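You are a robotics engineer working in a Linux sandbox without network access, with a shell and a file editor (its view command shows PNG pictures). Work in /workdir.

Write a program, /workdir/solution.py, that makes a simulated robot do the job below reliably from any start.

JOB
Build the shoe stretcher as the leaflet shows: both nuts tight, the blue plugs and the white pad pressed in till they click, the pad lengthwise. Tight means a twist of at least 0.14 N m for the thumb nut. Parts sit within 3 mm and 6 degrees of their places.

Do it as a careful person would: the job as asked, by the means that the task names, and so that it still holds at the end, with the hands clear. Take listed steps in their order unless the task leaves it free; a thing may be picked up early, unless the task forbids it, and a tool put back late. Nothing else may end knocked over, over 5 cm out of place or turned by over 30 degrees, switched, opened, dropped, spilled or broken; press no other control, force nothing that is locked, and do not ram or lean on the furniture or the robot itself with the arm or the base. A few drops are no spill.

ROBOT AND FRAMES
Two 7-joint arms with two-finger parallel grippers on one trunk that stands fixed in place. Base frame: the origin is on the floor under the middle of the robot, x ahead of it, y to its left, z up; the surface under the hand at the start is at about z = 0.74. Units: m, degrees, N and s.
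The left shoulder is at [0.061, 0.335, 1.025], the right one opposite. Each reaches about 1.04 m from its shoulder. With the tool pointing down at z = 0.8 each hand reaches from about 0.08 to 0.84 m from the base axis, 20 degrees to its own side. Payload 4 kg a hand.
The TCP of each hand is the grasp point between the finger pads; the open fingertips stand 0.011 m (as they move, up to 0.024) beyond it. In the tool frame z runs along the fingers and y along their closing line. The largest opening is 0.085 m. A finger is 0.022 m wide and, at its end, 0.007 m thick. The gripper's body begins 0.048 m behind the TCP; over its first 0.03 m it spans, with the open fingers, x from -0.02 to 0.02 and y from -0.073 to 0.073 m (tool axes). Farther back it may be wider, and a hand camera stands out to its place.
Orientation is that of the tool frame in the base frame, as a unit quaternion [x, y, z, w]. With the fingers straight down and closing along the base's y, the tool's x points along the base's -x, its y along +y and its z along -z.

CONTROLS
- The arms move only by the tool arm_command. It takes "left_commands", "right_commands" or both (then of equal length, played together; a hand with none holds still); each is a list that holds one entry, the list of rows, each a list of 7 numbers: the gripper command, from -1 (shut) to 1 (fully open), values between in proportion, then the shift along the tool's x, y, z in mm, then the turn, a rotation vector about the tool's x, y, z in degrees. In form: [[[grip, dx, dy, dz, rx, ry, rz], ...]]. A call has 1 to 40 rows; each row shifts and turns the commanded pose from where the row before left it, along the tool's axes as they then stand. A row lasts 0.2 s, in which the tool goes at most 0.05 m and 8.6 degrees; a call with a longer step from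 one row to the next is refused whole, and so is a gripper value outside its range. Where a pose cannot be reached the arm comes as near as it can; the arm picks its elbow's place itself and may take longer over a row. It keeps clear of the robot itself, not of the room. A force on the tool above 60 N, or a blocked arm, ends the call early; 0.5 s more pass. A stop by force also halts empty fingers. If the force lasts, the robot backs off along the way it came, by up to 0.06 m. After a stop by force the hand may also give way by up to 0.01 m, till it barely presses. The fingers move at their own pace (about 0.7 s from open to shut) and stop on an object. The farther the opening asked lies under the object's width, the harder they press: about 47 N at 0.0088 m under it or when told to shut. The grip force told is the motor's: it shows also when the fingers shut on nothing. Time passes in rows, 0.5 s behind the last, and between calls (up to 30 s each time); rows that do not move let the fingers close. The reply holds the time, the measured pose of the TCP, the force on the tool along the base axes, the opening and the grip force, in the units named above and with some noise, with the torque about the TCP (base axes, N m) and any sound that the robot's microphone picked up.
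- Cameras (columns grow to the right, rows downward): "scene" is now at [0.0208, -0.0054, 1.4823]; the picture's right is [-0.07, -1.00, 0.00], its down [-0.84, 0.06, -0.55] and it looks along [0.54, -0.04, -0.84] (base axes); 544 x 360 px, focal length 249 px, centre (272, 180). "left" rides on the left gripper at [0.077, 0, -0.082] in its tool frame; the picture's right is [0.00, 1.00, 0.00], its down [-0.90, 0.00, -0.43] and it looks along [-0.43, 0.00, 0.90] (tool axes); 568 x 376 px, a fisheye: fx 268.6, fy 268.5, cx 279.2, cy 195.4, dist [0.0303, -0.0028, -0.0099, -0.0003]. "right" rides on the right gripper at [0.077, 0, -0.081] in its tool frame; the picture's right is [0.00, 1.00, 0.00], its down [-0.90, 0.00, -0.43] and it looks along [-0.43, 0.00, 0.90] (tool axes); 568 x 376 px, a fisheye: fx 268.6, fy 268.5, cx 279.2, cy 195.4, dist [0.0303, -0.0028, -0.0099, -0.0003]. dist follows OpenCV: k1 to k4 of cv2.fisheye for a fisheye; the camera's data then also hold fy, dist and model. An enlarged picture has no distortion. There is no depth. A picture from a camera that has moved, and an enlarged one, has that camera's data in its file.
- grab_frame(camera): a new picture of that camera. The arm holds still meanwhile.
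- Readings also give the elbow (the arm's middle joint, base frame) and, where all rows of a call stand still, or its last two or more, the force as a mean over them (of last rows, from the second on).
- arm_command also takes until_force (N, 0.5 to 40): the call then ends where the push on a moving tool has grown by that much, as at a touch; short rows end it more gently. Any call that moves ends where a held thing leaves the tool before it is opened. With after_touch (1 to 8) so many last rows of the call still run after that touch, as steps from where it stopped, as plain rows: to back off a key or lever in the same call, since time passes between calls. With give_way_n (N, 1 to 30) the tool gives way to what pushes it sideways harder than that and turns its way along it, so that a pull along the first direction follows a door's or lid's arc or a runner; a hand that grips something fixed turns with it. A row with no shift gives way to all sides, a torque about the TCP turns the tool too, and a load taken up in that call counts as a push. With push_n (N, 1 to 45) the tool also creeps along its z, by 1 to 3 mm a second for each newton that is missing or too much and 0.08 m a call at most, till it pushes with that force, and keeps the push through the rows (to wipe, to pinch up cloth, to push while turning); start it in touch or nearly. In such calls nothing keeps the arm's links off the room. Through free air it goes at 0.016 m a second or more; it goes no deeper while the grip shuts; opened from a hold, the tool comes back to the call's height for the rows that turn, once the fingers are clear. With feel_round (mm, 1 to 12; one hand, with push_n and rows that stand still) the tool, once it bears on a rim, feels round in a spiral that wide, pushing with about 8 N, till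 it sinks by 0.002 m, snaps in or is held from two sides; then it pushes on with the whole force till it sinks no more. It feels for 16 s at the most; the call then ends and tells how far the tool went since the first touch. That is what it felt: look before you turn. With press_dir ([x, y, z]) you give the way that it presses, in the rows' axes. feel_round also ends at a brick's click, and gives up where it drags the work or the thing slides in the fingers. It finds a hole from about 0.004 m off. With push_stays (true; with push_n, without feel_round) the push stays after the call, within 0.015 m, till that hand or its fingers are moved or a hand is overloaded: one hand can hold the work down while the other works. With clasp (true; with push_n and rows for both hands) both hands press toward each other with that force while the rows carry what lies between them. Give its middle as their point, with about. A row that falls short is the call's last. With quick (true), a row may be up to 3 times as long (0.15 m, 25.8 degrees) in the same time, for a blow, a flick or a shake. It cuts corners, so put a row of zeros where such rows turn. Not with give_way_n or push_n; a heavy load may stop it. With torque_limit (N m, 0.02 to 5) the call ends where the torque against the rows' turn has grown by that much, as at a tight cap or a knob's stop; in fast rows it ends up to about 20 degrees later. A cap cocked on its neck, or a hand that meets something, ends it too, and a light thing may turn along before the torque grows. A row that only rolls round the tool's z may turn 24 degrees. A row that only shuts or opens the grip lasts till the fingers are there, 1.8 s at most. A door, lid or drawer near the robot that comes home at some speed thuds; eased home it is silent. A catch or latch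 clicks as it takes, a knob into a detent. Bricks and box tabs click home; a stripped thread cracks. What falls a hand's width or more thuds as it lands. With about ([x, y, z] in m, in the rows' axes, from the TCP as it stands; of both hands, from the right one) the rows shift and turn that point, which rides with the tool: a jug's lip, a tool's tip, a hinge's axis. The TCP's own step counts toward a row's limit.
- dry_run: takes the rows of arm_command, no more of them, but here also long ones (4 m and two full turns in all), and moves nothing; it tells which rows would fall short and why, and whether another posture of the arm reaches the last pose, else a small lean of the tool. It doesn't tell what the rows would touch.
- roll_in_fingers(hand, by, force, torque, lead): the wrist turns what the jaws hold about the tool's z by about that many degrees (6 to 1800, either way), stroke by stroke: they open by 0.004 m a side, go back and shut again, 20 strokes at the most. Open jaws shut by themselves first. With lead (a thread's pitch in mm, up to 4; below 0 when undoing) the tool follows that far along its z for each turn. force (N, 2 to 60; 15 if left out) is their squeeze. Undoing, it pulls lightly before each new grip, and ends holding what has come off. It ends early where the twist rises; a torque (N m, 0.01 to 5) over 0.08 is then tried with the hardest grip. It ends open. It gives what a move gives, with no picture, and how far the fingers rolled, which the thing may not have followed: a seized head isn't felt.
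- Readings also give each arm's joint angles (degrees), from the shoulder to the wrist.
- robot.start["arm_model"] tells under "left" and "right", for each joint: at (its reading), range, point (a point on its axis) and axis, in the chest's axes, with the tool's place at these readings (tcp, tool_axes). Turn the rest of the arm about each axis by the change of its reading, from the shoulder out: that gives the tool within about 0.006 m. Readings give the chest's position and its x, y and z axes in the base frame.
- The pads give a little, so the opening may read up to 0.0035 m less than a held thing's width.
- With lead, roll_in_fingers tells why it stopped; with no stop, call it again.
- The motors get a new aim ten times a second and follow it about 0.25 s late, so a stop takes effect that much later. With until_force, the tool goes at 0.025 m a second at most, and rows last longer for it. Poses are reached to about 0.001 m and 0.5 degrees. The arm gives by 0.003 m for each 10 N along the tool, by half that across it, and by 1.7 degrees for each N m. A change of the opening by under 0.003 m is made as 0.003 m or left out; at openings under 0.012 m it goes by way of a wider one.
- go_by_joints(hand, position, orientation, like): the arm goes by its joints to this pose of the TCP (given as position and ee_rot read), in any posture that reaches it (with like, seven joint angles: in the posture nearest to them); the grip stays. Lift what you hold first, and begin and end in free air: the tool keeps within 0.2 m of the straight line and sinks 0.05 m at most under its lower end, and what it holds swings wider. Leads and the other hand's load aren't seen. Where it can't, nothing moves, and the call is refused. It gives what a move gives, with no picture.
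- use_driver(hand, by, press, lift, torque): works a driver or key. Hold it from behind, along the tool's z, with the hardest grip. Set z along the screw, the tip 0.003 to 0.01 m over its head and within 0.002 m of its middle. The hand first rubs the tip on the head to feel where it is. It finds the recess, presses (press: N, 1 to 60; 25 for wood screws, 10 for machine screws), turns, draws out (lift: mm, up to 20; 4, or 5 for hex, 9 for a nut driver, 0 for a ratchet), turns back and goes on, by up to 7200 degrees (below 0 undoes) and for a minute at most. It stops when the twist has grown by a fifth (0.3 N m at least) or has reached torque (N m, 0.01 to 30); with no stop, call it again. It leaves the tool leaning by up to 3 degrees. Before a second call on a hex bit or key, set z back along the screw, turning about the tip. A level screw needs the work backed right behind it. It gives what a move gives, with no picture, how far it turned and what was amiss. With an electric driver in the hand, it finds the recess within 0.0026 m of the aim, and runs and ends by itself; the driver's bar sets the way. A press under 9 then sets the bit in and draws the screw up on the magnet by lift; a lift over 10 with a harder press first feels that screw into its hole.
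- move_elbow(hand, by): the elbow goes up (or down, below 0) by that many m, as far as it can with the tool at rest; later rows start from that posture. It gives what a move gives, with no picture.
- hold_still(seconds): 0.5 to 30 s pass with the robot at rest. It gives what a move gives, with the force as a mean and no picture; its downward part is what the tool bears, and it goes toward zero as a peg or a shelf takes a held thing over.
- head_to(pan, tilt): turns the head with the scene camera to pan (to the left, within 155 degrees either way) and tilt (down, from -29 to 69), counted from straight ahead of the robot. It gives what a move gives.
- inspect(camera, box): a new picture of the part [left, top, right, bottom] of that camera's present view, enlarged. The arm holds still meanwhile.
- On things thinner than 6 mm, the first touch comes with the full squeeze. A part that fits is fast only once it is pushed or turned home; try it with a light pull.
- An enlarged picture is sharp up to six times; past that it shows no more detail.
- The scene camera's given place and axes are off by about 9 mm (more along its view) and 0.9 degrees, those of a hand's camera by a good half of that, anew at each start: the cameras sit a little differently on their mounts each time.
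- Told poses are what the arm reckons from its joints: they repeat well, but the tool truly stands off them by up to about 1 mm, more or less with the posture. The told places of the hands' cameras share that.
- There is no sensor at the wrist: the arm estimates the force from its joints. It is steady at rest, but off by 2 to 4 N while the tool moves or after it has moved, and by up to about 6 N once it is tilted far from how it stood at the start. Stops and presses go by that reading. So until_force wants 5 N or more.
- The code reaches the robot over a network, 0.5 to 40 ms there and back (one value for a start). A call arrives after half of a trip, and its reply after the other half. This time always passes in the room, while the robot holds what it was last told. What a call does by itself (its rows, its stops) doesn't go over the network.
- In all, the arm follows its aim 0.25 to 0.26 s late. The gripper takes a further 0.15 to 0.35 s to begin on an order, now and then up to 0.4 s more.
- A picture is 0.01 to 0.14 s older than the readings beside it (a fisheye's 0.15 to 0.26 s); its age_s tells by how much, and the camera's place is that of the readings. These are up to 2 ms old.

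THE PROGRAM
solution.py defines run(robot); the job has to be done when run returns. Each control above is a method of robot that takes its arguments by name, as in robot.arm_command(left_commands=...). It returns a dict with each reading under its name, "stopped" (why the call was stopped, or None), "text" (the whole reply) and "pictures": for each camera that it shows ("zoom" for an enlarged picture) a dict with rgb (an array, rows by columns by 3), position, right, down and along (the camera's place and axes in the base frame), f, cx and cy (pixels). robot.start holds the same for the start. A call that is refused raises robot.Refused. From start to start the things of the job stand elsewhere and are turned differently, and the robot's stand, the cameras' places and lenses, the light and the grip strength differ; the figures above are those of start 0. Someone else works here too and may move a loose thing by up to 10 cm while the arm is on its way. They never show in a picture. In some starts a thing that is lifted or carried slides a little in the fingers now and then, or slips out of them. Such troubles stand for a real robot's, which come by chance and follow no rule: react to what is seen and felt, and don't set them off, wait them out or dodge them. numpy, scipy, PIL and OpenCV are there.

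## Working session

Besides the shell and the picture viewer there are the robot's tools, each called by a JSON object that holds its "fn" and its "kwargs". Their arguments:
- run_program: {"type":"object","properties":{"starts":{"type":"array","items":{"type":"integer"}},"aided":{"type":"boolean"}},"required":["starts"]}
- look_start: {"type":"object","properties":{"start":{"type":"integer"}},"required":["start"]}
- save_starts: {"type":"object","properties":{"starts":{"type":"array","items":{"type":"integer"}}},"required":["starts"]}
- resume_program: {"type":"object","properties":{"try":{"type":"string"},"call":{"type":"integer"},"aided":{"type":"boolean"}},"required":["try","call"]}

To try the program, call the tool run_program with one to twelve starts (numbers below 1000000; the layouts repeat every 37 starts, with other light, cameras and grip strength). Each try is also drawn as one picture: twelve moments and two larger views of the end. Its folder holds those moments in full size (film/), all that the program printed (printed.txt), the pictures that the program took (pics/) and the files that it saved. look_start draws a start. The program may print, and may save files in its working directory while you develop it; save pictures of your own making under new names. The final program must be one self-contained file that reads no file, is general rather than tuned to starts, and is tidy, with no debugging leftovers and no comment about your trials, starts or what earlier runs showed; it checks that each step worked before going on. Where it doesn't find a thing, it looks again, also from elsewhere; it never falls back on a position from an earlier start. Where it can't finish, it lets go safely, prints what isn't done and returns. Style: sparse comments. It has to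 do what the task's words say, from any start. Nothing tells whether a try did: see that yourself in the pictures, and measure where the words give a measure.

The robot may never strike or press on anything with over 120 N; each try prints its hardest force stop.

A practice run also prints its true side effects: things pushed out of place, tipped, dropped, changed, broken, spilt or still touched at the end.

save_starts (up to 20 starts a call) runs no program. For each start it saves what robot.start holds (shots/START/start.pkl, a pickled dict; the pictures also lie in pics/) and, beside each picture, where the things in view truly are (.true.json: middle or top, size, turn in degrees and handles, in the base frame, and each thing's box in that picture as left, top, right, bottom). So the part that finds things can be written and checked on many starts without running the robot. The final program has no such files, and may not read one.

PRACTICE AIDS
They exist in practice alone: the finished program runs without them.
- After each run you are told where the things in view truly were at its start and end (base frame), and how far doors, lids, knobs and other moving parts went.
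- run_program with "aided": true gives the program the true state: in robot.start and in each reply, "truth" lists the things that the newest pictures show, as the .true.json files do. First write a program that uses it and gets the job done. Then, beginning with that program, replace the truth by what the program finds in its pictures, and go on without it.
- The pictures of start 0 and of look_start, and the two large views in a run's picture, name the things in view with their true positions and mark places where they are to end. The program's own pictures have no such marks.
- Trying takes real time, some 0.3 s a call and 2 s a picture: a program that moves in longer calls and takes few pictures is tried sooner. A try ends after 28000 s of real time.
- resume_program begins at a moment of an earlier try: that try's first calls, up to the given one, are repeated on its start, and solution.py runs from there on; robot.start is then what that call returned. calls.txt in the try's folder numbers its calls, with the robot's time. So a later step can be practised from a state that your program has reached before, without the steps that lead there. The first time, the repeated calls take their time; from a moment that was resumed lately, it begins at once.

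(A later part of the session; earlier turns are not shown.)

```bash
cd /workdir && cat src/h_job.py
```

```text
# ---------------------------------------------------------------- the job

SNUG, TIGHT = 0.07, 0.35
TRIES = 8

# Shifts of the aim, in the tool's frame, with which a part is offered to its pins.
OFFERS = ((0, 0), (1.3, 0), (-1.3, 0), (2.6, 0), (-2.6, 0), (0, 1.3), (0, -1.3))


def camera_over(hand, target, distance, yaw, slant=0.0):
    """The tool pose that puts the camera this far from target, looking down or slanted outward."""
    return pointing_down(target, yaw) @ turn(Y, 25.5 + slant) @ CAMERA_AXES @ shift(0, 0, -distance) @ inv(hand.mount)


class Builder:
    def __init__(self, robot):
        self.robot, self.world = robot, World()
        self.hands = [Hand(robot, name) for name in HANDS]
        self.searches = 0

    @property
    def bar(self):
        return self.world.all(BAR)[0]

    def other(self, hand):
        return self.hands[hand is self.hands[0]]

    # ---- moving

    def go(self, hand, goal):
        other = self.other(hand)
        if hand.follow(route(hand, goal, Obstacles(self.world, [hand.load], [hand_cloud(other.pose, other.width)])), 3):
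            raise Trouble(f"the {hand.name} arm was stopped on its way")
        dbg('   travel',hand.name,delta(goal,hand.pose),hand.reading('joint angles').round(),best_posture(hand.name,goal).round())
        return np.less(gap(hand.pose, goal), (2.5, 1.2)).all()

    def travel(self, hand, goal, alone=True):
        if alone:
            self.park(self.other(hand))
        if not (self.go(hand, goal) or self.go(hand, goal)) or hand.reading("joint angles")[1] < 0:
            self.go(hand, hand.home)
            hand.repose(hand.home)
            if not self.go(hand, goal):
                raise Trouble(f"the {hand.name} arm fell short")

    def park(self, hand):
        if gap(hand.pose, hand.home)[0] > 40:
            self.travel(hand, hand.home, alone=False)

    def withdraw(self):
        """Get both hands clear of whatever they touch, keeping their loads."""
        for hand in sorted(self.hands, key=lambda hand: bool(hand.load)):
            if gap(hand.pose, hand.home)[0] > 40 and hand.level < TABLE + 200:
                if hand.load:
                    hand.rise(np.clip(TABLE + 110 - hand.level, 0, 70), 5, 1)
                else:
                    hand.release(5)
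                    hand.move(hand.pose @ shift(0, 0, -55), 10, 1)

    # ---- looking

    def survey(self, aside=0 * X):
        """Wide pictures of the whole table."""
        views = []
        for hand in self.hands:
            home = shift(0, 0, 130) @ hand.home
            raised = shift(0, 0, max(home[2, 3] - hand.level, 0)) @ hand.pose
            hand.opening = OPEN
            hand.follow(between(hand.pose, raised, 40, 8) + hand.arc(raised, home))
        for hand in self.hands:
            for x, y, slant in ((730, 450, 0), (730, 150, 0), (450, 150, -15), (450, 450, -15)):
                target = aside + [x, y * SIDE[hand.name], TABLE]
                hand.follow(hand.arc(hand.pose, camera_over(hand, target, 450, 0, slant), 45), 3)
                if hand.mount is hand.told_mount:
                    hand.find_mount()
                views.append(hand.shoot(target, 292))
            for view in views[-4:]:
                view.camera = view.tool @ hand.mount
        return views

    def look_around(self, target, aside):
        """A wide picture of a place."""
        obstacles = Obstacles(self.world)
        options = [(strain(hand.name, T) + abs(slant) / 5 + gap(hand.pose, T)[0] / 100, hand, T)
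                   for hand, yaw, slant in itertools.product(self.hands, (0, 30, -30), (-30, -15, 0, 15, 30, 45))
                   for T in [camera_over(hand, target + aside, 380, yaw, slant)]]
        best = cheapest(options, lambda option: 0 if obstacles.clearance(option[2], OPEN) > 20 else np.inf)
        if not best:
            raise Trouble("no hand can look there")
        _, hand, T = best
        hand.opening = OPEN
        self.travel(hand, T)
        return hand.shoot(target, 220)

    def search(self):
        """Look where things were last seen, each time from elsewhere, and all over the table if a part is still missing."""
        self.searches += 1
        aside = apply(turn(Z, 70 * self.searches), X)
        places, self.world.last_seen = self.world.last_seen, []
        for k, place in enumerate(places):
            if all(np.linalg.norm(place - other) > 80 for other in places[:k]):
                self.world.update([self.look_around(place, aside * far) for far in (70, -70)])
        if set(self.world.missing()) - set(FIXTURES):
            for hand in self.hands:
                self.park(hand)
            self.world.update(self.survey(aside * [25, 60, 0]))
        self.world.last_seen = []
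        dbg('searched; missing',[s.name for s in self.world.missing()])

    def look_at(self, hand, thing):
        """Measure a lying thing from close by."""
        view = hand.shoot(thing.centre if thing.shape.radius < 100 else apply(hand.pose, [30, 0, 70]), min(thing.shape.radius + 16, 130))
        if not self.world.confirm(thing, [view]):
            raise Trouble(f"the {thing.shape.name} is not where it was")

    def measure_hold(self, hand):
        """Measure how the load sits in the fingers; returns by how much it has tilted."""
        shape, before = hand.load.shape, hand.hold
        centre = apply(before, shape.centre)
        target, radius = (centre, shape.radius + 9) if shape.radius < 50 else ([25, 0, centre[2]], 70)
        view = hand.shoot(apply(hand.pose, target), radius)
        view.camera, view.tool = hand.mount, np.eye(4)
        outline, pivot = outline_of(shape, plain=shape.small), np.array([0, 0, fingertip(hand.width) - 5])
        kept = refine(outline, [view], before, (1.5, 0.5, 0.5 if shape.small else 0.03, 0.1, 0.1, 3), (4, 2, 1, 0.7, 0.5), pivot)
        slid = best_fit(outline, [view], turned(before, pivot, Y, range(-24, 25, 4)), grid(range(-9, 10), [0], range(0, 10)),
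                        0.7, (3, 0.5, 0.3, 0.3, 6, 2), pivot=pivot)
        dbg('hold',shape.name,view.n,'kept',delta(hand.hold,kept[0],pivot),round(kept[1],2),'slid',delta(hand.hold,slid[0],pivot),round(slid[1],2))
        hold, share = slid if slid[1] > kept[1] + 0.18 else kept
        if share > 0.4:
            hand.hold = hold
            hand.load.pose = hand.pose @ hold
        return angle(before[:3, 2], hand.hold[:3, 2])

    def measure_work(self, hand, step):
        """Measure the stretcher around a seat. The toe halves have play, so for a socket only its own half counts."""
        target = apply(self.bar.pose, step.seat[:3, 3] * [1, 0.3, 1] + step.entry * Z / 2)
        view = hand.shoot(target, 130 if step.shape is SPINDLE else 60)
        parts = [part for part in self.world.work if (part.seat is not step.seat or part.fast)
                 and (step.shape not in PASSING_GRIPS or part.seat[1, 3] * step.seat[1, 3] > 0)]
        T, share = best_fit(outline_of_work(parts, self.world.others(*parts)), [view], turned(self.bar.pose, target, Z, (-3, -1.5, 0, 1.5, 3)),
                            grid(range(-7, 8), range(-7, 8), [0]), 1, (3, 3, 0.1, 0.02, 0.02, 2), 2, target)
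        dbg('work',view.n,delta(self.bar.pose,T,target),round(share,2))
        if share < 0.75:
            if not self.world.find_work([hand.shoot(target, 400)]):
                raise Trouble("the bar is not where it was", self.bar)
            if share < 0.4 or gap(T @ step.seat, self.bar.pose @ step.seat)[0] > 5:
                return view
        self.world.put_work(T)
        return view

    def measure_height(self, hand, step):
        """How far above its seat the part of this step sits."""
        thing = self.world.on_seat(step.seat)
        view = self.measure_work(hand, step)
        outline = outline_of(step.shape, self.world.others(thing), step.shape.small or step.shape is SPINDLE)
        low, high = (best_fit(outline, [view], [shift(0, 0, z) @ thing.pose for z in heights], np.zeros((1, 3)), 1, (0.3, 0.3, 0.5, 0.3, 0.3, 1.5))
                     for heights in ([0], np.arange(4, step.entry + 2, 2)))
        dbg('height',view.n,delta(thing.pose,low[0]),round(low[1],2),delta(thing.pose,high[0])[2],round(high[1],2))
        T, share = high if high[1] > low[1] + 0.15 else low
        if share > 0.5:
            return (T - thing.pose)[2, 3]
        if thing.fast:
            return 0.0
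        thing.seat = None
        raise Trouble(f"the {step.shape.name} is not in its place", thing)

    # ---- taking and putting down

    def pick(self, grasp):
        hand, thing = grasp.hand, grasp.thing
        hand.opening = min(grasp.width + 30, OPEN)
        self.travel(hand, grasp.pose @ shift(0, 0, -65 if thing.shape is BAR else -50))
        before = thing.pose
        self.look_at(hand, thing)
        grasp = grasp._replace(pose=thing.pose @ inv(before) @ grasp.pose)
        room, tightness = approach_room(Obstacles(self.world, [thing]), grasp)
        if tightness == np.inf:
            raise Trouble(f"the {thing.shape.name} is hemmed in", thing)
        hand.opening = min(grasp.width + room, OPEN)
        hand.move(grasp.pose @ shift(0, 0, -48), settle=2)
        hand.move(grasp.pose, 5, 2, until_force=9)
        dbg('pick',hand.name,thing.shape.name,thing.centre,'lean',angle(grasp.pose[:3,2],-Z).round(),grasp.ready,room,delta(grasp.pose,hand.pose),hand.reply['stopped'])
        if gap(hand.pose, grasp.pose)[0] > 2.5:
            raise Trouble(f"the fingers met something over the {thing.shape.name}", thing)
        hand.grasp(thing, grasp.pose, grasp.hold, grasp.width)
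        hand.rise(60 if self.world.work and np.linalg.norm((thing.centre - self.bar.centre)[:2]) < 140 else 25, 10)

    def put_down(self, hand, places):
        thing, obstacles = hand.load, Obstacles(self.world, [hand.load])
        place = self.first_place(hand, hand.hold, hand.width, places, obstacles)
        if place is None:
            raise Trouble(f"there is no place for the {thing.shape.name}")
        self.travel(hand, shift(0, 0, 20) @ place @ inv(hand.hold))
        self.measure_hold(hand)
        hand.move(shift(0, 0, -0.5) @ place @ inv(hand.hold), 3, 1, until_force=9)
        hand.release(14)
        hand.move(hand.pose @ shift(0, 0, -55), 20)

    def put_aside(self, hand, takers):
        self.put_down(hand, resting_places(self.world, hand.load, takers, *next_rest(hand.load, hand.hold)))

    @staticmethod
    def first_place(hand, hold, width, places, obstacles):
        for place in places:
            T = place @ inv(hold)
            if T[2, 2] < -0.55 and max(strain(hand.name, T), strain(hand.name, shift(0, 0, 110) @ T)) < 8:
                if obstacles.clearance(T, min(width + 14, OPEN)) > 4:
                    return place
        return None

    def plan_grasp(self, things, usable, places):
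        """The best grasp of one of these things that is usable as it is, or else lets the thing be put down in a better place."""
        obstacles = {thing: Obstacles(self.world, [thing]) for thing in things}
        places = functools.cache(places)
        options = [grasp if grasp.ready and usable(grasp) else grasp._replace(cost=grasp.cost + 12, ready=False)
                   for thing in things for grasp in grasps(self.hands, thing)]

        def extra_cost(grasp):
            cost = approach_room(obstacles[grasp.thing], grasp)[1]
            if cost < np.inf and not grasp.ready:
                rank, spin = next_rest(grasp.thing, grasp.hold)
                place = self.first_place(grasp.hand, grasp.hold, grasp.width, places(grasp.thing, rank, spin), obstacles[grasp.thing])
                return np.inf if place is None else cost + 15 * rank
            return cost

        grasp = cheapest(options, extra_cost)
        if not grasp:
            raise Trouble(f"no grasp reaches the {things[0].shape.name}")
        return grasp

    def seat_poses(self, hand, step, hold):
        """The ways a hand can bring a part so held onto its seat, as (cost, seat)."""
        for spin in step.shape.spins:
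            seat = step.seat @ turn(Z, spin)
            T = self.bar.pose @ seat @ inv(hold)
            cost = max(strain(hand.name, T), strain(hand.name, shift(0, 0, step.entry + 35) @ T))
            if cost < np.inf:
                yield cost + 2 * (T[:3, 0] @ self.bar.pose[:3, 0]), seat

    def fetch(self, step):
        """Get a part for this step into a hand that can fit it."""
        shape = step.shape
        fitters = [hand for hand in self.hands if any(self.seat_poses(hand, step, fitting_hold(shape)))]
        takers = [self.other(hand) for hand in fitters] if shape in PASSING_GRIPS else fitters
        if not self.world.loose(shape):
            raise Trouble(f"the {shape.name} was not found")
        for _ in range(5):
            grasp = self.plan_grasp(self.world.loose(shape), lambda grasp: grasp.hand in takers,
                                    lambda thing, *rest: resting_places(self.world, thing, takers, *rest))
            self.pick(grasp)
            if grasp.ready:
                return self.pass_over(grasp.hand) if shape in PASSING_GRIPS else grasp.hand
            self.put_aside(grasp.hand, takers)
        raise Trouble(f"the {shape.name} cannot be taken the right way")

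    def pass_over(self, giver):
        taker, thing = self.other(giver), giver.load
        width = FITTING_GRIP[thing.shape].width
        T, _, spin = meeting(self.world, giver, taker)
        self.travel(giver, T)
        self.measure_hold(giver)
        hold = fitting_hold(thing.shape)
        thing.pose = thing.pose @ turn(Z, spin)
        taker.opening = width + 30
        self.travel(taker, thing.pose @ inv(hold) @ shift(0, 0, -70), alone=False)
        taker.move(thing.pose @ inv(hold) @ shift(0, 0, -22), 15, 3)
        view = taker.shoot(thing.centre, thing.shape.radius + 12)
        fingers = Thing(Shape("fingers", None, [block(*box.T) for box in gripper_boxes(giver.width)[:6]]), giver.pose)
        pose, share = best_fit(outline_of(thing.shape, [fingers], True), [view], [thing.pose],
                               grid(range(-5, 6), range(-5, 6), [0]) @ taker.pose[:3, :3].T, 0.7, (0.7, 0.7, 0.7, 0.3, 0.3, 0.3))
        dbg('pass',view.n,(taker.pose[:3,:3].T@(pose-thing.pose)[:3,3]).round(1),round(share,2),T[:3,2].round(1),taker.pose[:3,2].round(1))
        if share < 0.5:
            raise Trouble(f"the {thing.shape.name} has turned in the fingers")
        taker.set_opening(width + 12)
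        taker.move(pose @ inv(hold), 4, 2, until_force=9)
        taker.grasp(thing, pose @ inv(hold), hold, width)
        dbg('both',taker.width,giver.width,taker.reading('force'),delta(pose@inv(hold),taker.pose))
        giver.release(16)
        giver.move(giver.pose @ shift(0, 0, -70), 15)
        return taker

    def place_bar(self):
        if not self.world.all(BAR):
            raise Trouble("the bar was not found")
        bar = self.bar
        sites = building_sites(self.world, bar)
        if not sites:
            raise Trouble("there is no room to build")
        dbg('site',sites[0][:2,3],heading(sites[0][:3,0]))
        if gap(sites[0], bar.pose) > (0.1, 0.1):
            grasp = self.plan_grasp([bar], lambda grasp: False, lambda *_: sites)
            self.pick(grasp)
            self.put_down(grasp.hand, sites)
            grasp.hand.set_opening(OPEN, 3)
            self.look_at(grasp.hand, bar)
        bar.seat = np.eye(4)

    # ---- fitting

    def hover(self, hands, step, hold, height, back=0):
        """Bring the best placed of these hands over a seat; returns it and the seat, turned as suits that hand."""
        options = [(cost + gap(hand.pose, self.bar.pose @ seat)[0] / 50, hand, seat)
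                   for hand in hands for cost, seat in self.seat_poses(hand, step, hold)]
        if not options:
            raise Trouble(f"the place for the {step.shape.name} is out of reach")
        _, hand, seat = min(options, key=lambda option: option[0])
        self.travel(hand, shift(0, 0, height) @ self.bar.pose @ seat @ inv(hold) @ shift(-back))
        return hand, seat

    def aim(self, hand, step):
        """Bring the load over its pins and measure both; returns the tool's pose for the seated part."""
        for _ in range(3):
            _, seat = self.hover([hand], step, hand.hold, step.entry + 28, 4 if step.shape.small else 22)
            expected = self.bar.pose @ seat
            self.measure_hold(hand)
            self.measure_work(hand, step)
            if np.less(gap(expected, self.bar.pose @ seat), (10, 6)).all():
                break
        return self.bar.pose @ seat @ inv(hand.hold)

    def sinks_to(self, hand, level, slack):
        """Lower the load gently; tells whether it went along. A toe half that catches tilts in the fingers unfelt."""
        hand.rise(level - hand.level, 1.5, 1, until_force=7)
        dbg('  sinks',round(hand.level-level,1),hand.reading('force'))
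        return hand.level < level + slack and (hand.load.shape not in TOES or self.measure_hold(hand) < 4.5)

    def enter(self, hand, step):
        """Start the load on its pins or in its socket; returns the tool's pose for the seated part."""
        seated = self.aim(hand, step)
        for offer in OFFERS:
            T = seated @ shift(*offer)
            hand.close_in(shift(0, 0, step.entry + 2) @ T)
            state(self,hand,T,'aimed',offer)
            hand.snapped = False
            hand.spiral(1.4, 3, 4.5)
            state(self,hand,T,'spiral')
            level = hand.level
            if step.shape in PASSING_GRIPS:
                if hand.press(16) or hand.level < level - 1:
                    return T
            elif self.sinks_to(hand, T[2, 3] + step.entry - 8, 5.3):
                return T
            hand.rise(T[2, 3] + step.entry + 10 - hand.level, 5, 1)
            if step.shape in TOES:
                seated = self.aim(hand, step)
        raise Trouble(f"the {step.shape.name} does not go on")

    def slide_down(self, hand, step, seated):
        top = seated[2, 3] + step.entry
        if step.shape not in (SPINDLE, HEEL):
            # The studs have a shoulder below their thread, which only a well centred part passes.
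            hand.spiral(2.2, 3, hand.level - top + THREAD - 1.5)
            hand.spiral(1, 3, hand.level - top + THREAD + 2)
        if step.shape in TOES:
            down = self.sinks_to(hand, top - THREAD - 8, 4) and hand.lower(seated[2, 3] + 6)
        else:
            down = hand.lower(seated[2, 3])
        state(self,hand,seated,'seated')
        if not down and hand.level > seated[2, 3] + (12 if step.shape in TOES else 3.5):
            raise Trouble(f"the {step.shape.name} sticks on its pins")
        hand.release(5)

    def run_down(self, hand, nut):
        """Turn the nut between the fingers till it is snug."""
        low = (self.bar.pose @ nut.seat @ inv(fitting_hold(NUT)))[:3, 3] + 3 * Z
        for by in (540, 1000, 1000, 1000, 1000):
            stopped = hand.roll(by, SNUG)
            dbg('roll',round(hand.level-low[2]+3,1),stopped,sounds(hand)[:2])
            if stopped:
                nut.fast = "twist" in stopped
                break
            hand.move(pointing_down(low, heading(hand.pose[:3, 0])), 3, 1, until_force=9)

    def tighten(self, hand, step):
        """Tighten a snug nut while the other hand keeps the stretcher from turning."""
        hold = fitting_hold(NUT)
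        helpers = [self.other(turner) for turner in (hand, self.other(hand)) if any(self.seat_poses(turner, step, hold))]
        helper = steadying_pose(self.world, helpers, step.seat)[0]
        if helper is hand:
            hand = self.visit([self.other(helper)], step)
            self.measure_work(hand, step)
        _, T, helper.opening = steadying_pose(self.world, [helper], step.seat)
        self.travel(helper, shift(0, 0, 45) @ T, alone=False)
        before = self.bar.pose
        self.measure_work(hand, step)
        if gap(before @ step.seat, self.bar.pose @ step.seat)[0] > 5:
            raise Trouble("the bar is not where it was", self.bar)
        helper.move(T, 5, 1, until_force=8)
        state(self,helper,T,'steady')
        if gap(helper.pose, T)[0] > 8:
            raise Trouble("the fingers did not get astride the stretcher", self.bar)
        self.reach(hand, step, 1)
        for _ in range(5):
            stopped = hand.roll(240, TIGHT) or ""
            dbg('tight',stopped,sounds(hand)[:2])
            if "twist" in stopped and abs(hand.reply["fingers rolled"]) < 20:
                break
        else:
            raise Trouble("the thumb nut does not get tight", self.bar)
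        hand.rise(50)
        helper.rise(45)

    def visit(self, hands, step):
        for hand in hands:
            hand.opening = FITTING_GRIP[step.shape].width + 9
        return self.hover(hands, step, fitting_hold(step.shape), 50)[0]

    def reach(self, hand, step, height):
        """Come down on a fitted part, to this height above where it is gripped."""
        T = pointing_down((self.bar.pose @ step.seat @ inv(fitting_hold(step.shape)))[:3, 3] + height * Z, heading(hand.pose[:3, 0]))
        hand.move(shift(0, 0, 20) @ T, 15, 1)
        hand.move(T, 4, 1, until_force=9)

    def mount(self, step):
        hand = self.fetch(step)
        thing = hand.load
        seated = self.enter(hand, step)
        if step.shape in PASSING_GRIPS:
            hand.press(23, 30, 38, 45)
            hand.release(5)
            thing.fast = hand.snapped
        elif step.shape is not NUT:
            self.slide_down(hand, step, seated)
        hand.load, thing.seat = None, step.seat
        self.world.put_work(self.bar.pose)
        if step.shape is NUT:
            self.run_down(hand, thing)
        hand.rise(50, settle=2)
        return hand

    def fit(self, step):
        hand = self.visit(self.hands, step) if self.world.on_seat(step.seat) else self.mount(step)
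        thing, name = self.world.on_seat(step.seat), step.shape.name
        height = self.measure_height(hand, step)
        if step.shape is NUT:
            if height > 3 or not thing.fast:
                self.reach(hand, step, height + 1)
                self.run_down(hand, thing)
                hand.rise(50, settle=2)
                if self.measure_height(hand, step) > 3 or not thing.fast:
                    raise Trouble(f"the {name} does not run down")
            self.tighten(hand, step)
        elif step.shape in PASSING_GRIPS:
            if not thing.fast:
                hand.snapped = False
                hand.set_opening(0, 2)
                self.reach(hand, step, height + 14)
                thing.fast = hand.press(20, 32, 45)
                hand.rise(40)
                hand.set_opening(40, 3)
                if self.measure_height(hand, step) > 2.5 and not thing.fast:
                    raise Trouble(f"the {name} does not click in")
        elif height > 3.5:
            thing.pose, thing.seat = shift(0, 0, height) @ thing.pose, None
            raise Trouble(f"the {name} hangs on its pins")

    # ---- the whole

    def insist(self, action, *arguments):
        """Do a step; after trouble, empty the hands, look again and try anew."""
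        for attempt in range(1, TRIES + 1):
            try:
                if attempt > 1:
                    self.empty_hands()
                    self.search()
                return action(*arguments)
            except (Trouble, self.robot.Refused) as trouble:
                dbg('!! TROUBLE',attempt,trouble,_CALLS[0])
                if getattr(trouble, "lost", None):
                    self.world.forget(trouble.lost)
                if attempt == TRIES:
                    raise

    def empty_hands(self):
        self.withdraw()
        for hand in self.hands:
            if hand.load:
                self.put_aside(hand, self.hands)

    def find_parts(self):
        if not self.world.table:
            views = self.survey()
            self.world.find_table(views)
            self.world.find_leaflet(views)
            self.world.discover(views)
            dbg('survey; missing',[s.name for s in self.world.missing()],[h.mount is h.told_mount for h in self.hands])
            self.search()

    def stand_clear(self):
        for _ in range(3):
            with contextlib.suppress(Trouble, self.robot.Refused):
                self.empty_hands()
                for hand in self.hands:
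                    self.park(hand)
                return


def run(robot):
    builder = Builder(Counted(robot))
    done = 0
    try:
        builder.insist(builder.find_parts)
        checkpoint(builder,'survey')
        builder.insist(builder.place_bar)
        for step in STEPS:
            checkpoint(builder,done)
            builder.insist(builder.fit, step)
            done += 1
        print("The shoe stretcher is built.")
    except (Trouble, robot.Refused) as trouble:
        print(f"Gave up: {trouble}. Not fitted: {', '.join(step.shape.name for step in STEPS[done:])}.")
    builder.stand_clear()
```

```bash
cd /workdir && cat build.sh resume.sh log.sh dev/rec.py dev/from.py dev/ed.py dev/show.py dev/offers.py && ls dev runs
```

```text
#!/bin/bash
# build.sh [dev files...]  -> solution.py
cd /workdir; cat src/*.py "$@" > solution.py; python3 -m py_compile solution.py && wc -l solution.py
python3 dev/lint.py
#!/bin/bash
# resume.sh RUNDIR TAG body.py : body defines run(robot) and may use restore(Counted(robot),BLOB)
cd /workdir; echo "BLOB='$(base64 -w0 $1/ck_$2.pkl)'" > /tmp/blob.py; ./build.sh dev/rec.py /tmp/blob.py $3; grep "checkpoint $2 " $1/out.txt
#!/bin/bash
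# log.sh RUNDIR [grep pattern] : compact out.txt
grep -E "${2:-.}" $1/out.txt | sed -E 's/-0\.0([],])/0\1/g; s/\.0([],])/\1/g; s/, / /g; s/stretcher //; s/ +/ /g' | cut -c1-${W:-170}

import pickle as _pk, builtins as _b
np.set_printoptions(precision=2, suppress=True, linewidth=200)
def dbg(*a):
    with open('out.txt', 'a') as f:
        _b.print(*a, file=f)
_N = [0]
_shoot = Hand.shoot
def _rec_shoot(self, target, radius):
    v = _shoot(self, target, radius)
    _N[0] += 1; v.n = _N[0]
    with open('views.pkl', 'ab') as f:
        _pk.dump(dict(n=v.n, hand=self.name, f=v.f, cx=v.centre[0] + .5, cy=v.centre[1] + .5, camera=v.camera, tool=v.tool, width=v.width, target=np.array(target), radius=radius, mount=self.mount, q=self.reading('joint angles')), f)
    return v
Hand.shoot = _rec_shoot
def delta(A,B,p=None):
    p=A[:3,3] if p is None else p
    D=B@inv(A); return np.concatenate([apply(D,p)-p,rotvec(D)]).round(1).tolist()
def sounds(h):
    return [l for l in h.reply['text'].split('\n') if not l.startswith(('left_','right_','chest','head','clock','left joints','right joints','stopped in'))]
import time as _time
_T0=_time.time(); _CALLS=[0]
class Counted:
    def __init__(s,r): s.r=r
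    def __getattr__(s,n):
        a=getattr(s.r,n)
        if n in ('start','Refused'): return a
        def f(**k):
            _CALLS[0]+=1; return a(**k)
        return f
SHAPES={s.name:s for s in (*KIT,*FIXTURES)}
def checkpoint(b,tag):
    th=b.world.things
    st=dict(calls=_CALLS[0],things=[(t.shape.name,t.pose,t.seat) for t in th],table=b.world.table.points[b.world.table.vertices],
            hands=[dict(opening=h.opening,hold=h.hold,mount=h.mount,told_mount=h.told_mount,lens=h.lens,load=th.index(h.load) if h.load else None) for h in b.hands])
    _pk.dump(st,open(f'ck_{tag}.pkl','wb')); dbg('== checkpoint',tag,'call',_CALLS[0],f'{_time.time()-_T0:.0f}s')
def restore(robot,blob):
    import base64
    st=_pk.loads(base64.b64decode(blob)); _CALLS[0]=st['calls']
    init=Hand.__init__
    def lite(h,robot,name): h.robot,h.name,h.reply,h.home=robot,name,robot.start,pointing_down([520, 480 * SIDE[name], TABLE + 210], 0)
    Hand.__init__=lite; b=Builder(robot); Hand.__init__=init
    for n,p,s in st['things']:
        t=Thing(SHAPES[n],p); t.seat=s if s is None else next((q.seat for q in STEPS if np.allclose(q.seat,s)),s); b.world.things.append(t)
    b.world.table=ConvexHull(st['table'])
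    for h,d in zip(b.hands,st['hands']):
        h.__dict__.update(d); h.load=None if d['load'] is None else b.world.things[d['load']]
    return b
def side_view(b,L,p,yaws):
    ob=Obstacles(b.world,[],[hand_cloud(b.other(L).pose,60)])
    opts=[(strain(L.name,T)+abs(s-65)/6+d/200,T) for y in yaws for s in (45,55,65,72) for d in (220,280,340) for T in [camera_over(L,p,d,y,s)]]
    best=cheapest(opts,lambda o:0 if ob.clearance(o[1],OPEN)>20 else np.inf)
    if best:
        try: b.travel(L,best[1],alone=False); return True
        except Trouble as e: dbg(e)
def state(b,hand,T,*a):
    B=b.bar.pose[:3,:3]
    dbg(*a,(B.T@(hand.pose-T)[:3,3]).round(1),(B.T@rotvec(hand.pose@inv(T))).round(1),(B.T@hand.reading('force')).round(1),'STOP' if hand.reply['stopped'] else '')
def heard(h,control):
    for s in sounds(h):
        if 'heard' in s or 'left the' in s: dbg('   >>',h.name,control,s,h.pose[:3,3].round(),h.reply.get('clock'))
Hand.snapped=False
def run(robot):
    b=restore(Counted(robot),BLOB)
    if not b.world.work: b.insist(b.place_bar)
    for k in range(len(b.world.work)-1,globals().get('UPTO',13)):
        checkpoint(b,k); b.insist(b.fit,STEPS[k])
    b.stand_clear()
def sub(f,*pairs):
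    p=f'/workdir/src/{f}' if '/' not in f else f'/workdir/{f}'; s=open(p).read()
    for a,b in zip(pairs[::2],pairs[1::2]):
        assert s.count(a)==1,(s.count(a),a)
        s=s.replace(a,b)
    open(p,'w').write(s)
def span(f,a,b,new):
    p=f'/workdir/src/{f}' if '/' not in f else f'/workdir/{f}'; s=open(p).read(); assert s.count(a)==1,(s.count(a),a)
    i=s.index(a); j=s.index(b,i+len(a)) if b else len(s)
    open(p,'w').write(s[:i]+new+s[j:])
exec(open('/workdir/dev/tools.py').read())
size=int(os.environ.get('S',400)); ims=[]
for a in sys.argv[1:]:
    if a.isdigit(): ims.append(overlay(V[int(a)],[],size=size))
    else: V=Views(a)
sheet(ims,W=1650)
import sys,re
for r in sys.argv[1:]:
    L=open(r+'/out.txt').read().split('\n'); print('---',r,[l for l in L if l.startswith('survey')]); hold=work=hand=''; out=''
    for l in L:
        l=re.sub(r' +',' ',l.replace(', ',' ').replace('-0.0','0').replace('stretcher ','')); l=re.sub(r'\.0\b','',l)
        if l.startswith(' travel'): hand=l.split()[1][0]
        if l.startswith('hold'): hold=l[5:]
        if l.startswith('work'): work=l.split()[-1]
        if l.startswith('aimed (0 0)'): out+=f'\n{hand} {hold} w{work} '
        if l.startswith('aimed'): out+='*'
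        if 'TROUBLE' in l: out+=' !'
        if l.startswith(' press') and 'snap' in l: out+=' snap'+l.split()[1]
        if l.startswith(' feel'): out+='f'
        if l.startswith('roll'): out+='r'
        if l.startswith('tight'): out+=' t'+re.search(r'rolled: (-?\d+)',l)[1]
    print(out[1:])
dev:
ba.pkl
ba.py
e1.py
e2.py
e3.py
e4.py
e5.py
e6.py
ed.py
fing.py
fobs.pkl
from.py
lint.py
mock.py
offers.py
rec.py
show.py
side.py
t_hold.py
t_world.py
t_z.py
tools.py

runs:
002_start1
003_start0
004_start0
005_start0
006_start0
007_start10
007_start12
007_start14
007_start3
007_start8
007_start9
008_start0
009_start0
010_start17
010_start19
010_start2
010_start3
010_start5
011_start1
011_start11
011_start13
011_start14
011_start16
011_start2
011_start4
011_start5
011_start6
011_start7
012_start0
013_start0
014_start0
015_start0
016_start0
017_start0
018_start0
019_start0
020_start0
021_start0
022_start0
023_start0
024_start0
025_start0
026_start0
027_start0
028_start0
029_start0
030_start0
031_start0
032_start0
033_start1
033_start2
033_start4
033_start7
```

```bash
cd /workdir && cat dev/tools.py dev/mock.py dev/t_hold.py dev/t_world.py
```

```text
import glob,pickle,os,sys
for _f in sorted(glob.glob('/workdir/src/*.py')): exec(compile(open(_f).read(),_f,'exec'))
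np.set_printoptions(precision=2,suppress=True,linewidth=200)
class Views(dict):
    def __init__(s,d):
        s.files=sorted(glob.glob(d+'/pics/*zoom.png'),key=lambda f:int(os.path.basename(f).split('_')[0])); s.meta={}
        with open(d+'/views.pkl','rb') as f:
            while True:
                try: m=pickle.load(f)
                except EOFError: break
                s.meta[m['n']]=m
        s.files=s.files[-len(s.meta):]
    def __missing__(s,n):
        m=s.meta[n]; v=View(dict(m,rgb=cv2.imread(s.files[n-1])[...,::-1].copy()),m['camera'],m['tool'],m['width']); v.m=m; v.n=n
        return v
def rect(v,T,ax,lim,at,k=6,g=10):
    (a0,a1),(b0,b1)=lim
    A,B=np.meshgrid(np.arange(a0,a1,1/k),np.arange(b1,b0,-1/k))
    P=np.zeros(A.shape+(3,)); i,j='xyz'.index(ax[0]),'xyz'.index(ax[1]); P[...,i]=A;P[...,j]=B;P[...,3-i-j]=at
    u=v.project(apply(T,P)).astype(np.float32); im=cv2.remap(v.rgb,u,None,cv2.INTER_CUBIC); o=im.copy()
    for a in range(int(np.ceil(a0/g))*g,int(a1),g): cv2.line(o,(int(round((a-a0)*k)),0),(int(round((a-a0)*k)),9999),(0,255,0),1)
    for b in range(int(np.ceil(b0/g))*g,int(b1),g): cv2.line(o,(0,int(round((b1-b)*k))),(9999,int(round((b1-b)*k))),(0,255,0),1)
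    im=cv2.addWeighted(im,0.7,o,0.3,0)
    for a in range(int(np.ceil(a0/g))*g,int(a1),g): cv2.putText(im,str(a),(int((a-a0)*k)+1,10),0,0.35,(255,255,0))
    for b in range(int(np.ceil(b0/g))*g,int(b1),g): cv2.putText(im,str(b),(0,int((b1-b)*k)-1),0,0.35,(255,255,0))
    cv2.putText(im,f'{v.n} {ax} {at}',(25,im.shape[0]-5),0,0.45,(255,255,255))
    return im
def sheet(ims,out='/workdir/v/a.png',W=1700):
    x=y=h=0;pos=[]
    for i in ims:
        if x+i.shape[1]>W and x: x=0;y+=h;h=0
        pos.append((x,y)); x+=i.shape[1]+3; h=max(h,i.shape[0]+3)
    M=np.zeros((y+h,max(p[0]+i.shape[1] for p,i in zip(pos,ims)),3),np.uint8)
    for (x,y),i in zip(pos,ims): M[y:y+i.shape[0],x:x+i.shape[1]]=i
    cv2.imwrite(out,M[...,::-1])
def at(x,y,yaw,z=TABLE): return shift(x,y,z)@turn(Z,yaw)
def overlay(v,items,crop=None,size=420,screens=()):
    im=v.rgb
    if crop is None: x0=y0=0; k=size/568
    else:
        u=v.project(apply(items[0][1],items[0][0].corners)); c=(u.min(0)+u.max(0))/2; h=min(np.ptp(u,axis=0).max()/2*crop,284); c=np.clip(c,h,568-h); x0,y0=c-h; k=size/2/h
    im=cv2.warpAffine(im,np.array([[k,0,-x0*k],[0,k,-y0*k]]),(size,size),flags=cv2.INTER_CUBIC)
    for sh,T in items:
        for tone,e in outline_of(sh,screens)(v,T):
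            for u in v.project(apply(T,e[:,0])): cv2.circle(im,tuple(((u-[x0,y0])*k*16).round().astype(int)),10,(0,255,0) if tone!='dark' else (255,0,255),-1,cv2.LINE_AA,4)
    cv2.putText(im,str(getattr(v,'n','')),(3,14),0,0.5,(255,255,0))
    return im
def delta(A,B,p=None):
    p=A[:3,3] if p is None else p
    D=B@inv(A); return np.concatenate([apply(D,p)-p,rotvec(D)]).round(2)
def dbg(*a): pass
def load_world(f):
    st=pickle.load(open(f,'rb')); w=World(); SH={s.name:s for s in (*KIT,*FIXTURES)}
    for nm,p,s in st['things']:
        t=Thing(SH[nm],p); t.seat=s if s is None else next((q.seat for q in STEPS if np.allclose(q.seat,s)),s); w.things.append(t)
    w.table=ConvexHull(st['table']); return w
"""Offline stand-in for the robot: kinematics, flat-shaded pictures, sticky grasps.  usage: mock.py SEED..."""
import sys,os,time,traceback,pickle
sys.path.insert(0,'/workdir'); os.chdir('/workdir'); from tr import things as true_things
SRC=open(os.environ.get('SOL','/workdir/solution.py')).read()
exec(compile(SRC,'/workdir/solution.py','exec'))
COL={BAR:(190,185,180),SPINDLE:(200,50,40),RACK:(170,120,70),REST:(170,120,70),CRADLE:(170,120,70),LEFT_TOE:(215,165,105),RIGHT_TOE:(215,165,105),HEEL:(215,165,105),
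     PLATE:(50,48,45),PAD:(235,225,205),NUT:(160,120,20),SPACER:(175,170,165),PLUG:(30,70,150),LEAFLET:(225,215,190)}
def layout(seed):
    rng=np.random.default_rng(seed); th=[]
    def put(shape,x,y,yaw,z=0):
        T=turn(Z,yaw)@shape.rests[0]; c=apply(T,shape.centre); return Thing(shape,shift(x-c[0],y-c[1],TABLE+z)@T)
    def free(t,m): return not th or cKDTree(np.concatenate([o.cloud[:,:2] for o in th])).query(t.cloud[::5,:2])[0].min()>m
    def scatter(shape,xr,yr,yaw,m=14):
        for _ in range(500):
            t=put(shape,rng.uniform(*xr),rng.uniform(*yr),rng.uniform(*yaw))
            if free(t,m) and t.corners[:,0].min()>near+25 and min(np.linalg.norm((t.centre-shoulder(h))[:2]) for h in HANDS)<870: th.append(t); return
        raise RuntimeError(shape.name)
    near=rng.choice([220,220,270,320])
    th.append(put(LEAFLET,rng.uniform(880,1020)+near-220,rng.uniform(-150,200),rng.uniform(-15,15)))
    s=put(SPINDLE,396+near,rng.choice([-50,0,50,100,150]),-90); th+=[s,Thing(REST,s.pose@shift(0,0,-20))]
    y0=s.centre[1]; th.append(put(RACK,near+405,y0-470,0)); th.append(put(CRADLE,near+465,y0+240,90))
    scatter(BAR,(335,620) if rng.random()<.85 else (700,800),(-170,130),(0,360))
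    for t in (LEFT_TOE,RIGHT_TOE): scatter(t,(490,820),(-370,-120),(-130,-50))
    scatter(HEEL,(440,890),(-140,560),(0,360)); scatter(PLATE,(560,870),(140,460),(-35,35))
    for t in (NUT,NUT,SPACER,SPACER): scatter(t,(340,920),(-60,650),(0,360))
    for t in (PAD,PLUG,PLUG,PLUG): scatter(t,(300,900),(-620,0),(0,360),8)
    return th,near
class Mock:
    class Refused(Exception): pass
    def __init__(s,seed):
        s.things,s.near=layout(seed); s.rng=np.random.default_rng(seed+1); s.n=0; s.rows=0; s.pics=0; s.notes=[]
        s.T={'left':pointing_down([446,113,1076],180),'right':pointing_down([553,-364,990],180)}; s.w={h:OPEN for h in HANDS}; s.held={h:None for h in HANDS}
        s.mount=shift(77,0,-82)@CAMERA_AXES; s.q={'left':np.r_[[0]*6,144.],'right':np.r_[[0]*6,-153.]}
        s.start=s.reply(); s.start['pictures']={h:dict(s.cam(h),rgb=np.zeros((376,568,3),np.uint8),f=268.6,cx=279.2,cy=195.4) for h in HANDS}
        s.drop=float(os.environ.get('DROP',0))
    def cam(s,h):
        C=s.T[h]@s.mount; return dict(position=C[:3,3]/1000,right=C[:3,0],down=C[:3,1],along=C[:3,2])
    def reply(s,stopped=None,text=''):
        r=dict(stopped=stopped,text=text,clock=s.rows*.2); r['fingers rolled']=2
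        for h in HANDS:
            r.update({h+'_position':s.T[h][:3,3]/1000,h+'_ee_rot':Rotation.from_matrix(s.T[h][:3,:3]).as_quat(),h+'_width':s.w[h]/1000,h+'_joint angles':s.q[h],h+'_force':[0,0,0],h+'_torque':[0,0,0],h+'_grip_force':30.0*bool(s.held[h])})
        return r
    def note(s,m):
        if m not in s.notes: s.notes.append(m)
    def let_go(s,h):
        t,_=s.held[h]; s.held[h]=None
        if any(v and v[0] is t for v in s.held.values()): return
        bar=[o for o in s.things if o.shape is BAR][0]
        for st in STEPS:
            G=bar.pose@st.seat
            if st.shape is t.shape and np.linalg.norm((G-t.pose)[:2,3])<2 and t.pose[2,2]>.99: t.pose[:3,3]=G[:3,3]; t.seat=st.seat; return
        rest=min(t.shape.rests[-1 if t.shape is SPINDLE else 0:],key=lambda r:angle(r[2,:3],t.pose[2,:3]))
        t.pose=nudged(t.pose,np.append([0,0,0],rotvec(swing(t.pose[:3,:3]@rest[2,:3],Z))),t.centre); t.pose[2,3]=TABLE+rest[2,3]
        tree=cKDTree(np.concatenate([o.cloud[:,:2] for o in s.things if o is not t])); P=t.pose
        for k in range(300):
            if tree.query(t.cloud[::3,:2])[0].min()>3: break
            t.pose=shift(*s.rng.normal(0,3+k/2,2))@P
    def grip(s,h,w):
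        if s.held[h]:
            if w>s.w[h]: s.let_go(h); s.w[h]=w
            return
        if w<s.w[h]:
            for t in s.things:
                if np.linalg.norm(t.centre-s.T[h][:3,3])>t.shape.radius+60: continue
                p=apply(inv(s.T[h]),t.cloud); tip=fingertip(w+9); p=p[(abs(p[:,0])<11)&(p[:,2]<tip)&(p[:,2]>tip-37)&(abs(p[:,1])<s.w[h]/2+1)]
                if len(p) and np.ptp(p[:,1])>w:
                    s.w[h]=np.ptp(p[:,1]); s.held[h]=(t,shift(0,-(p[:,1].max()+p[:,1].min())/2)@inv(s.T[h])@t.pose)
                    H=s.held[h][1]; a=H[1,:3].copy()
                    if len(t.shape.spins)>2 and abs(a[2])<.5: a[2]=0
                    else: a=np.where(abs(a)==abs(a).max(),a,0)
                    s.held[h]=(t,nudged(H,np.append([0,0,0],rotvec(swing(H[:3,:3]@a,Y))),np.array([0,0,tip-6]))); return
        s.w[h]=min(w,OPEN) if w<84.9 else OPEN
    def arm_command(s,left_commands=None,right_commands=None,**o):
        s.n+=1; h='left' if left_commands else 'right'; rows=(left_commands or right_commands)[0]
        assert 0<len(rows)<=40
        for r in rows:
            s.rows+=1
            assert np.linalg.norm(r[1:4])<=50 and np.linalg.norm(r[4:])<=(8.6 if np.linalg.norm(r[1:6])>1e-6 else 24),r
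            s.grip(h,42.5*(r[0]+1)); T=s.T[h]@shift(*r[1:4])@turn(r[4:])
            if strain(h,T)==np.inf and s.n>4: s.note(f'unreachable {h} call {s.n}')
            else: s.q[h]=best_posture(h,T)
            s.T[h]=T
            if s.held[h]: s.held[h][0].pose=T@s.held[h][1]
            for t in s.things:
                if not any(v and v[0] is t for v in s.held.values()) and np.linalg.norm(t.centre-T[:3,3])<t.shape.radius+250 and t.shape not in (PLUG,PAD) and box_gaps(T,s.w[h],t.cloud).min()<=0: s.note(f'hit {t.shape.name} call {s.n}')
            if s.held[h] and np.linalg.norm(r[1:4])>5 and s.rng.random()<s.drop:
                s.note(f'dropped {s.held[h][0].shape.name}'); s.let_go(h); s.w[h]=42.5*(r[0]+1); return s.reply('the held thing left the tool')
        return s.reply(text='heard: snap' if o.get('push_n',0)>10 or o.get('until_force',0)>20 else '')
    def roll_in_fingers(s,hand,**o):
        s.n+=1
        if s.held[hand]: s.T[hand]=shift(0,0,-9)@s.T[hand]; s.let_go(hand)
        s.w[hand]=30; return s.reply('the twist rose')
    def hold_still(s,**o): return s.reply()
    def go_by_joints(s,hand,position,orientation,like=None):
        s.T[hand]=shift(*np.array(position)*1000); s.T[hand][:3,:3]=Rotation.from_quat(orientation).as_matrix(); s.q[hand]=best_posture(hand,s.T[hand]); return s.reply()
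    def inspect(s,camera,box):
        s.pics+=1
        a=np.tan((np.array(box).reshape(2,2)-[279.2,195.4])/268.6); f=568/(a[1]-a[0]).max(); c=284-f*a.mean(0)
        pic=dict(s.cam(camera),f=f,cx=c[0],cy=c[1],rgb=np.zeros((568,568,3),np.uint8)); v=View(pic,s.T[camera]@s.mount,s.T[camera],0); im=pic['rgb']; im[:]=(200,180,150)
        def fill(P,col):
            if ((P-v.eye)@v.camera[:3,2]).max()>5: cv2.fillConvexPoly(im,cv2.convexHull((np.clip(v.project(P),-3e4,3e4)*16).round().astype(np.int32)),col,cv2.LINE_8,4)
        g=v.on_plane(np.stack(np.meshgrid(np.arange(568),np.arange(568)),-1),TABLE); im[(g[...,0]>s.near)&(abs(g[...,1])<700)]=(100,120,138)
        items=[]
        for t in s.things:
            for k,so in enumerate(t.shape.solids):
                col=COL[t.shape] if t.shape is not SPINDLE else (COL[SPINDLE],COL[NUT],(120,115,110),COL[NUT])[k]
                items.append((t.corners[:,2].min()+1e-3*k,apply(t.pose,so.corners),col))
            for tone,e,facing in t.shape.marks:
                if tone=='edge': items.append((apply(t.pose,e[:,0])[0,2]-12,apply(t.pose,e[:,0]),(255,255,255)))
                if tone=='dark' and (v.eye-t.centre)@(t.pose[:3,:3]@facing)>0: items.append((t.corners[:,2].min()+.1,apply(t.pose,e[:,0]),(90,60,35) if len(e)==20 else (35,22,12)))
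        for _,P,col in sorted(items,key=lambda i:i[0]): fill(P,col)
        for b in gripper_boxes(s.w[camera])[:10]: fill(apply(s.T[camera],grid(*b.T)),(30,28,26))
        pic['rgb']=np.clip(cv2.GaussianBlur(im,(0,0),.8)+s.rng.normal(0,1.5,(568,568,1)),0,255).astype(np.uint8)
        if os.environ.get('PICS'): cv2.imwrite(f'{s.pics:03d}.png',pic['rgb'][...,::-1])
        return dict(pictures=dict(zoom=pic))
Hand.find_mount=lambda self:True
if __name__=='__main__':
    for seed in map(int,sys.argv[1:]):
        d=f'/tmp/mock/{seed}'; os.system(f'rm -rf {d}; mkdir -p {d}'); os.chdir(d); m=Mock(seed); t=time.time()
        try: run(m)
        except Exception: print(''.join(traceback.format_exc().splitlines(True)[-7:]))
        print(seed,f'{time.time()-t:.0f}s calls',m.n,'rows',m.rows,'pics',m.pics,'fitted',sum(t.seat is not None for t in m.things),m.notes[:8],flush=True)
exec(open('/workdir/dev/tools.py').read())
import re
def delta(A,B,p=None):
    p=A[:3,3] if p is None else p
    D=B@inv(A); return np.concatenate([apply(D,p)-p,rotvec(D)]).round(2)
SH={s.name:s for s in KIT}
for r in sys.argv[1:]:
    V=Views(r); L=open(r+'/out.txt').read().split('\n')
    for l,nx in zip(L,L[1:]):
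        m=re.match(r'hold (\D+) (\d+) kept',l)
        if m and nx.startswith('work') and SH[m[1]].small:
            sh=SH[m[1]]; v=V[int(m[2])]; v.camera=v.m['mount']; v.tool=np.eye(4); H=fitting_hold(sh); out=[]
            for z in (.03,1):
                C,s=refine(outline_of(sh,plain=True),[v],H,(1.5,.3,z,.1,.1,3),(4,2,1,.7,.5)); out+=[delta(H,C)[:3],round(s,2)]
            print(r[5:],m[1],m[2],*out)
exec(open('/workdir/dev/tools.py').read())
import time,re
sys.path.insert(0,'/workdir'); from tr import things
_ex=World.explain
log=[]
def ex(self,shape,*a):
    r=_ex(self,shape,*a); log.append((shape.name.split()[-2 if 'toe' in shape.name else -1][:5],round(float(r[1]),2))); return r
World.explain=ex
for d in sys.argv[1:]:
    s=int(re.search(r'start(\d+)',d)[1]); V=Views(d); views=[V[n] for n in V.meta if V.meta[n]['radius']==292][:8]
    t=time.time(); W=World(); W.find_table(views); W.find_leaflet(views); t1=time.time(); log.clear(); W.discover(views)
    out=[]
    for o in things(s%37):
        m=[x for x in W.things if x.shape.name.split()[-1]==o['name'].split()[-1] and x.shape.name.split()[0] in o['name']]
        if m:
            x=min(m,key=lambda x:np.linalg.norm(x.centre-np.array(o['centre'])*1000)); e=x.centre-np.array(o['centre'])*1000
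            if np.linalg.norm(e)>4: out.append((o['name'],e.round().tolist()))
    lf=W.all(LEAFLET)
    print(s,f'{t1-t:.0f}+{time.time()-t1:.0f}s',W.table.min_bound.round(),W.table.max_bound.round(),lf and lf[0].centre.round(),'MISSING',[m.name for m in W.missing()],out,'low',[l for l in log if 0.45<l[1]<0.75 and l[0]!="cradl"],len(log),flush=True)
```

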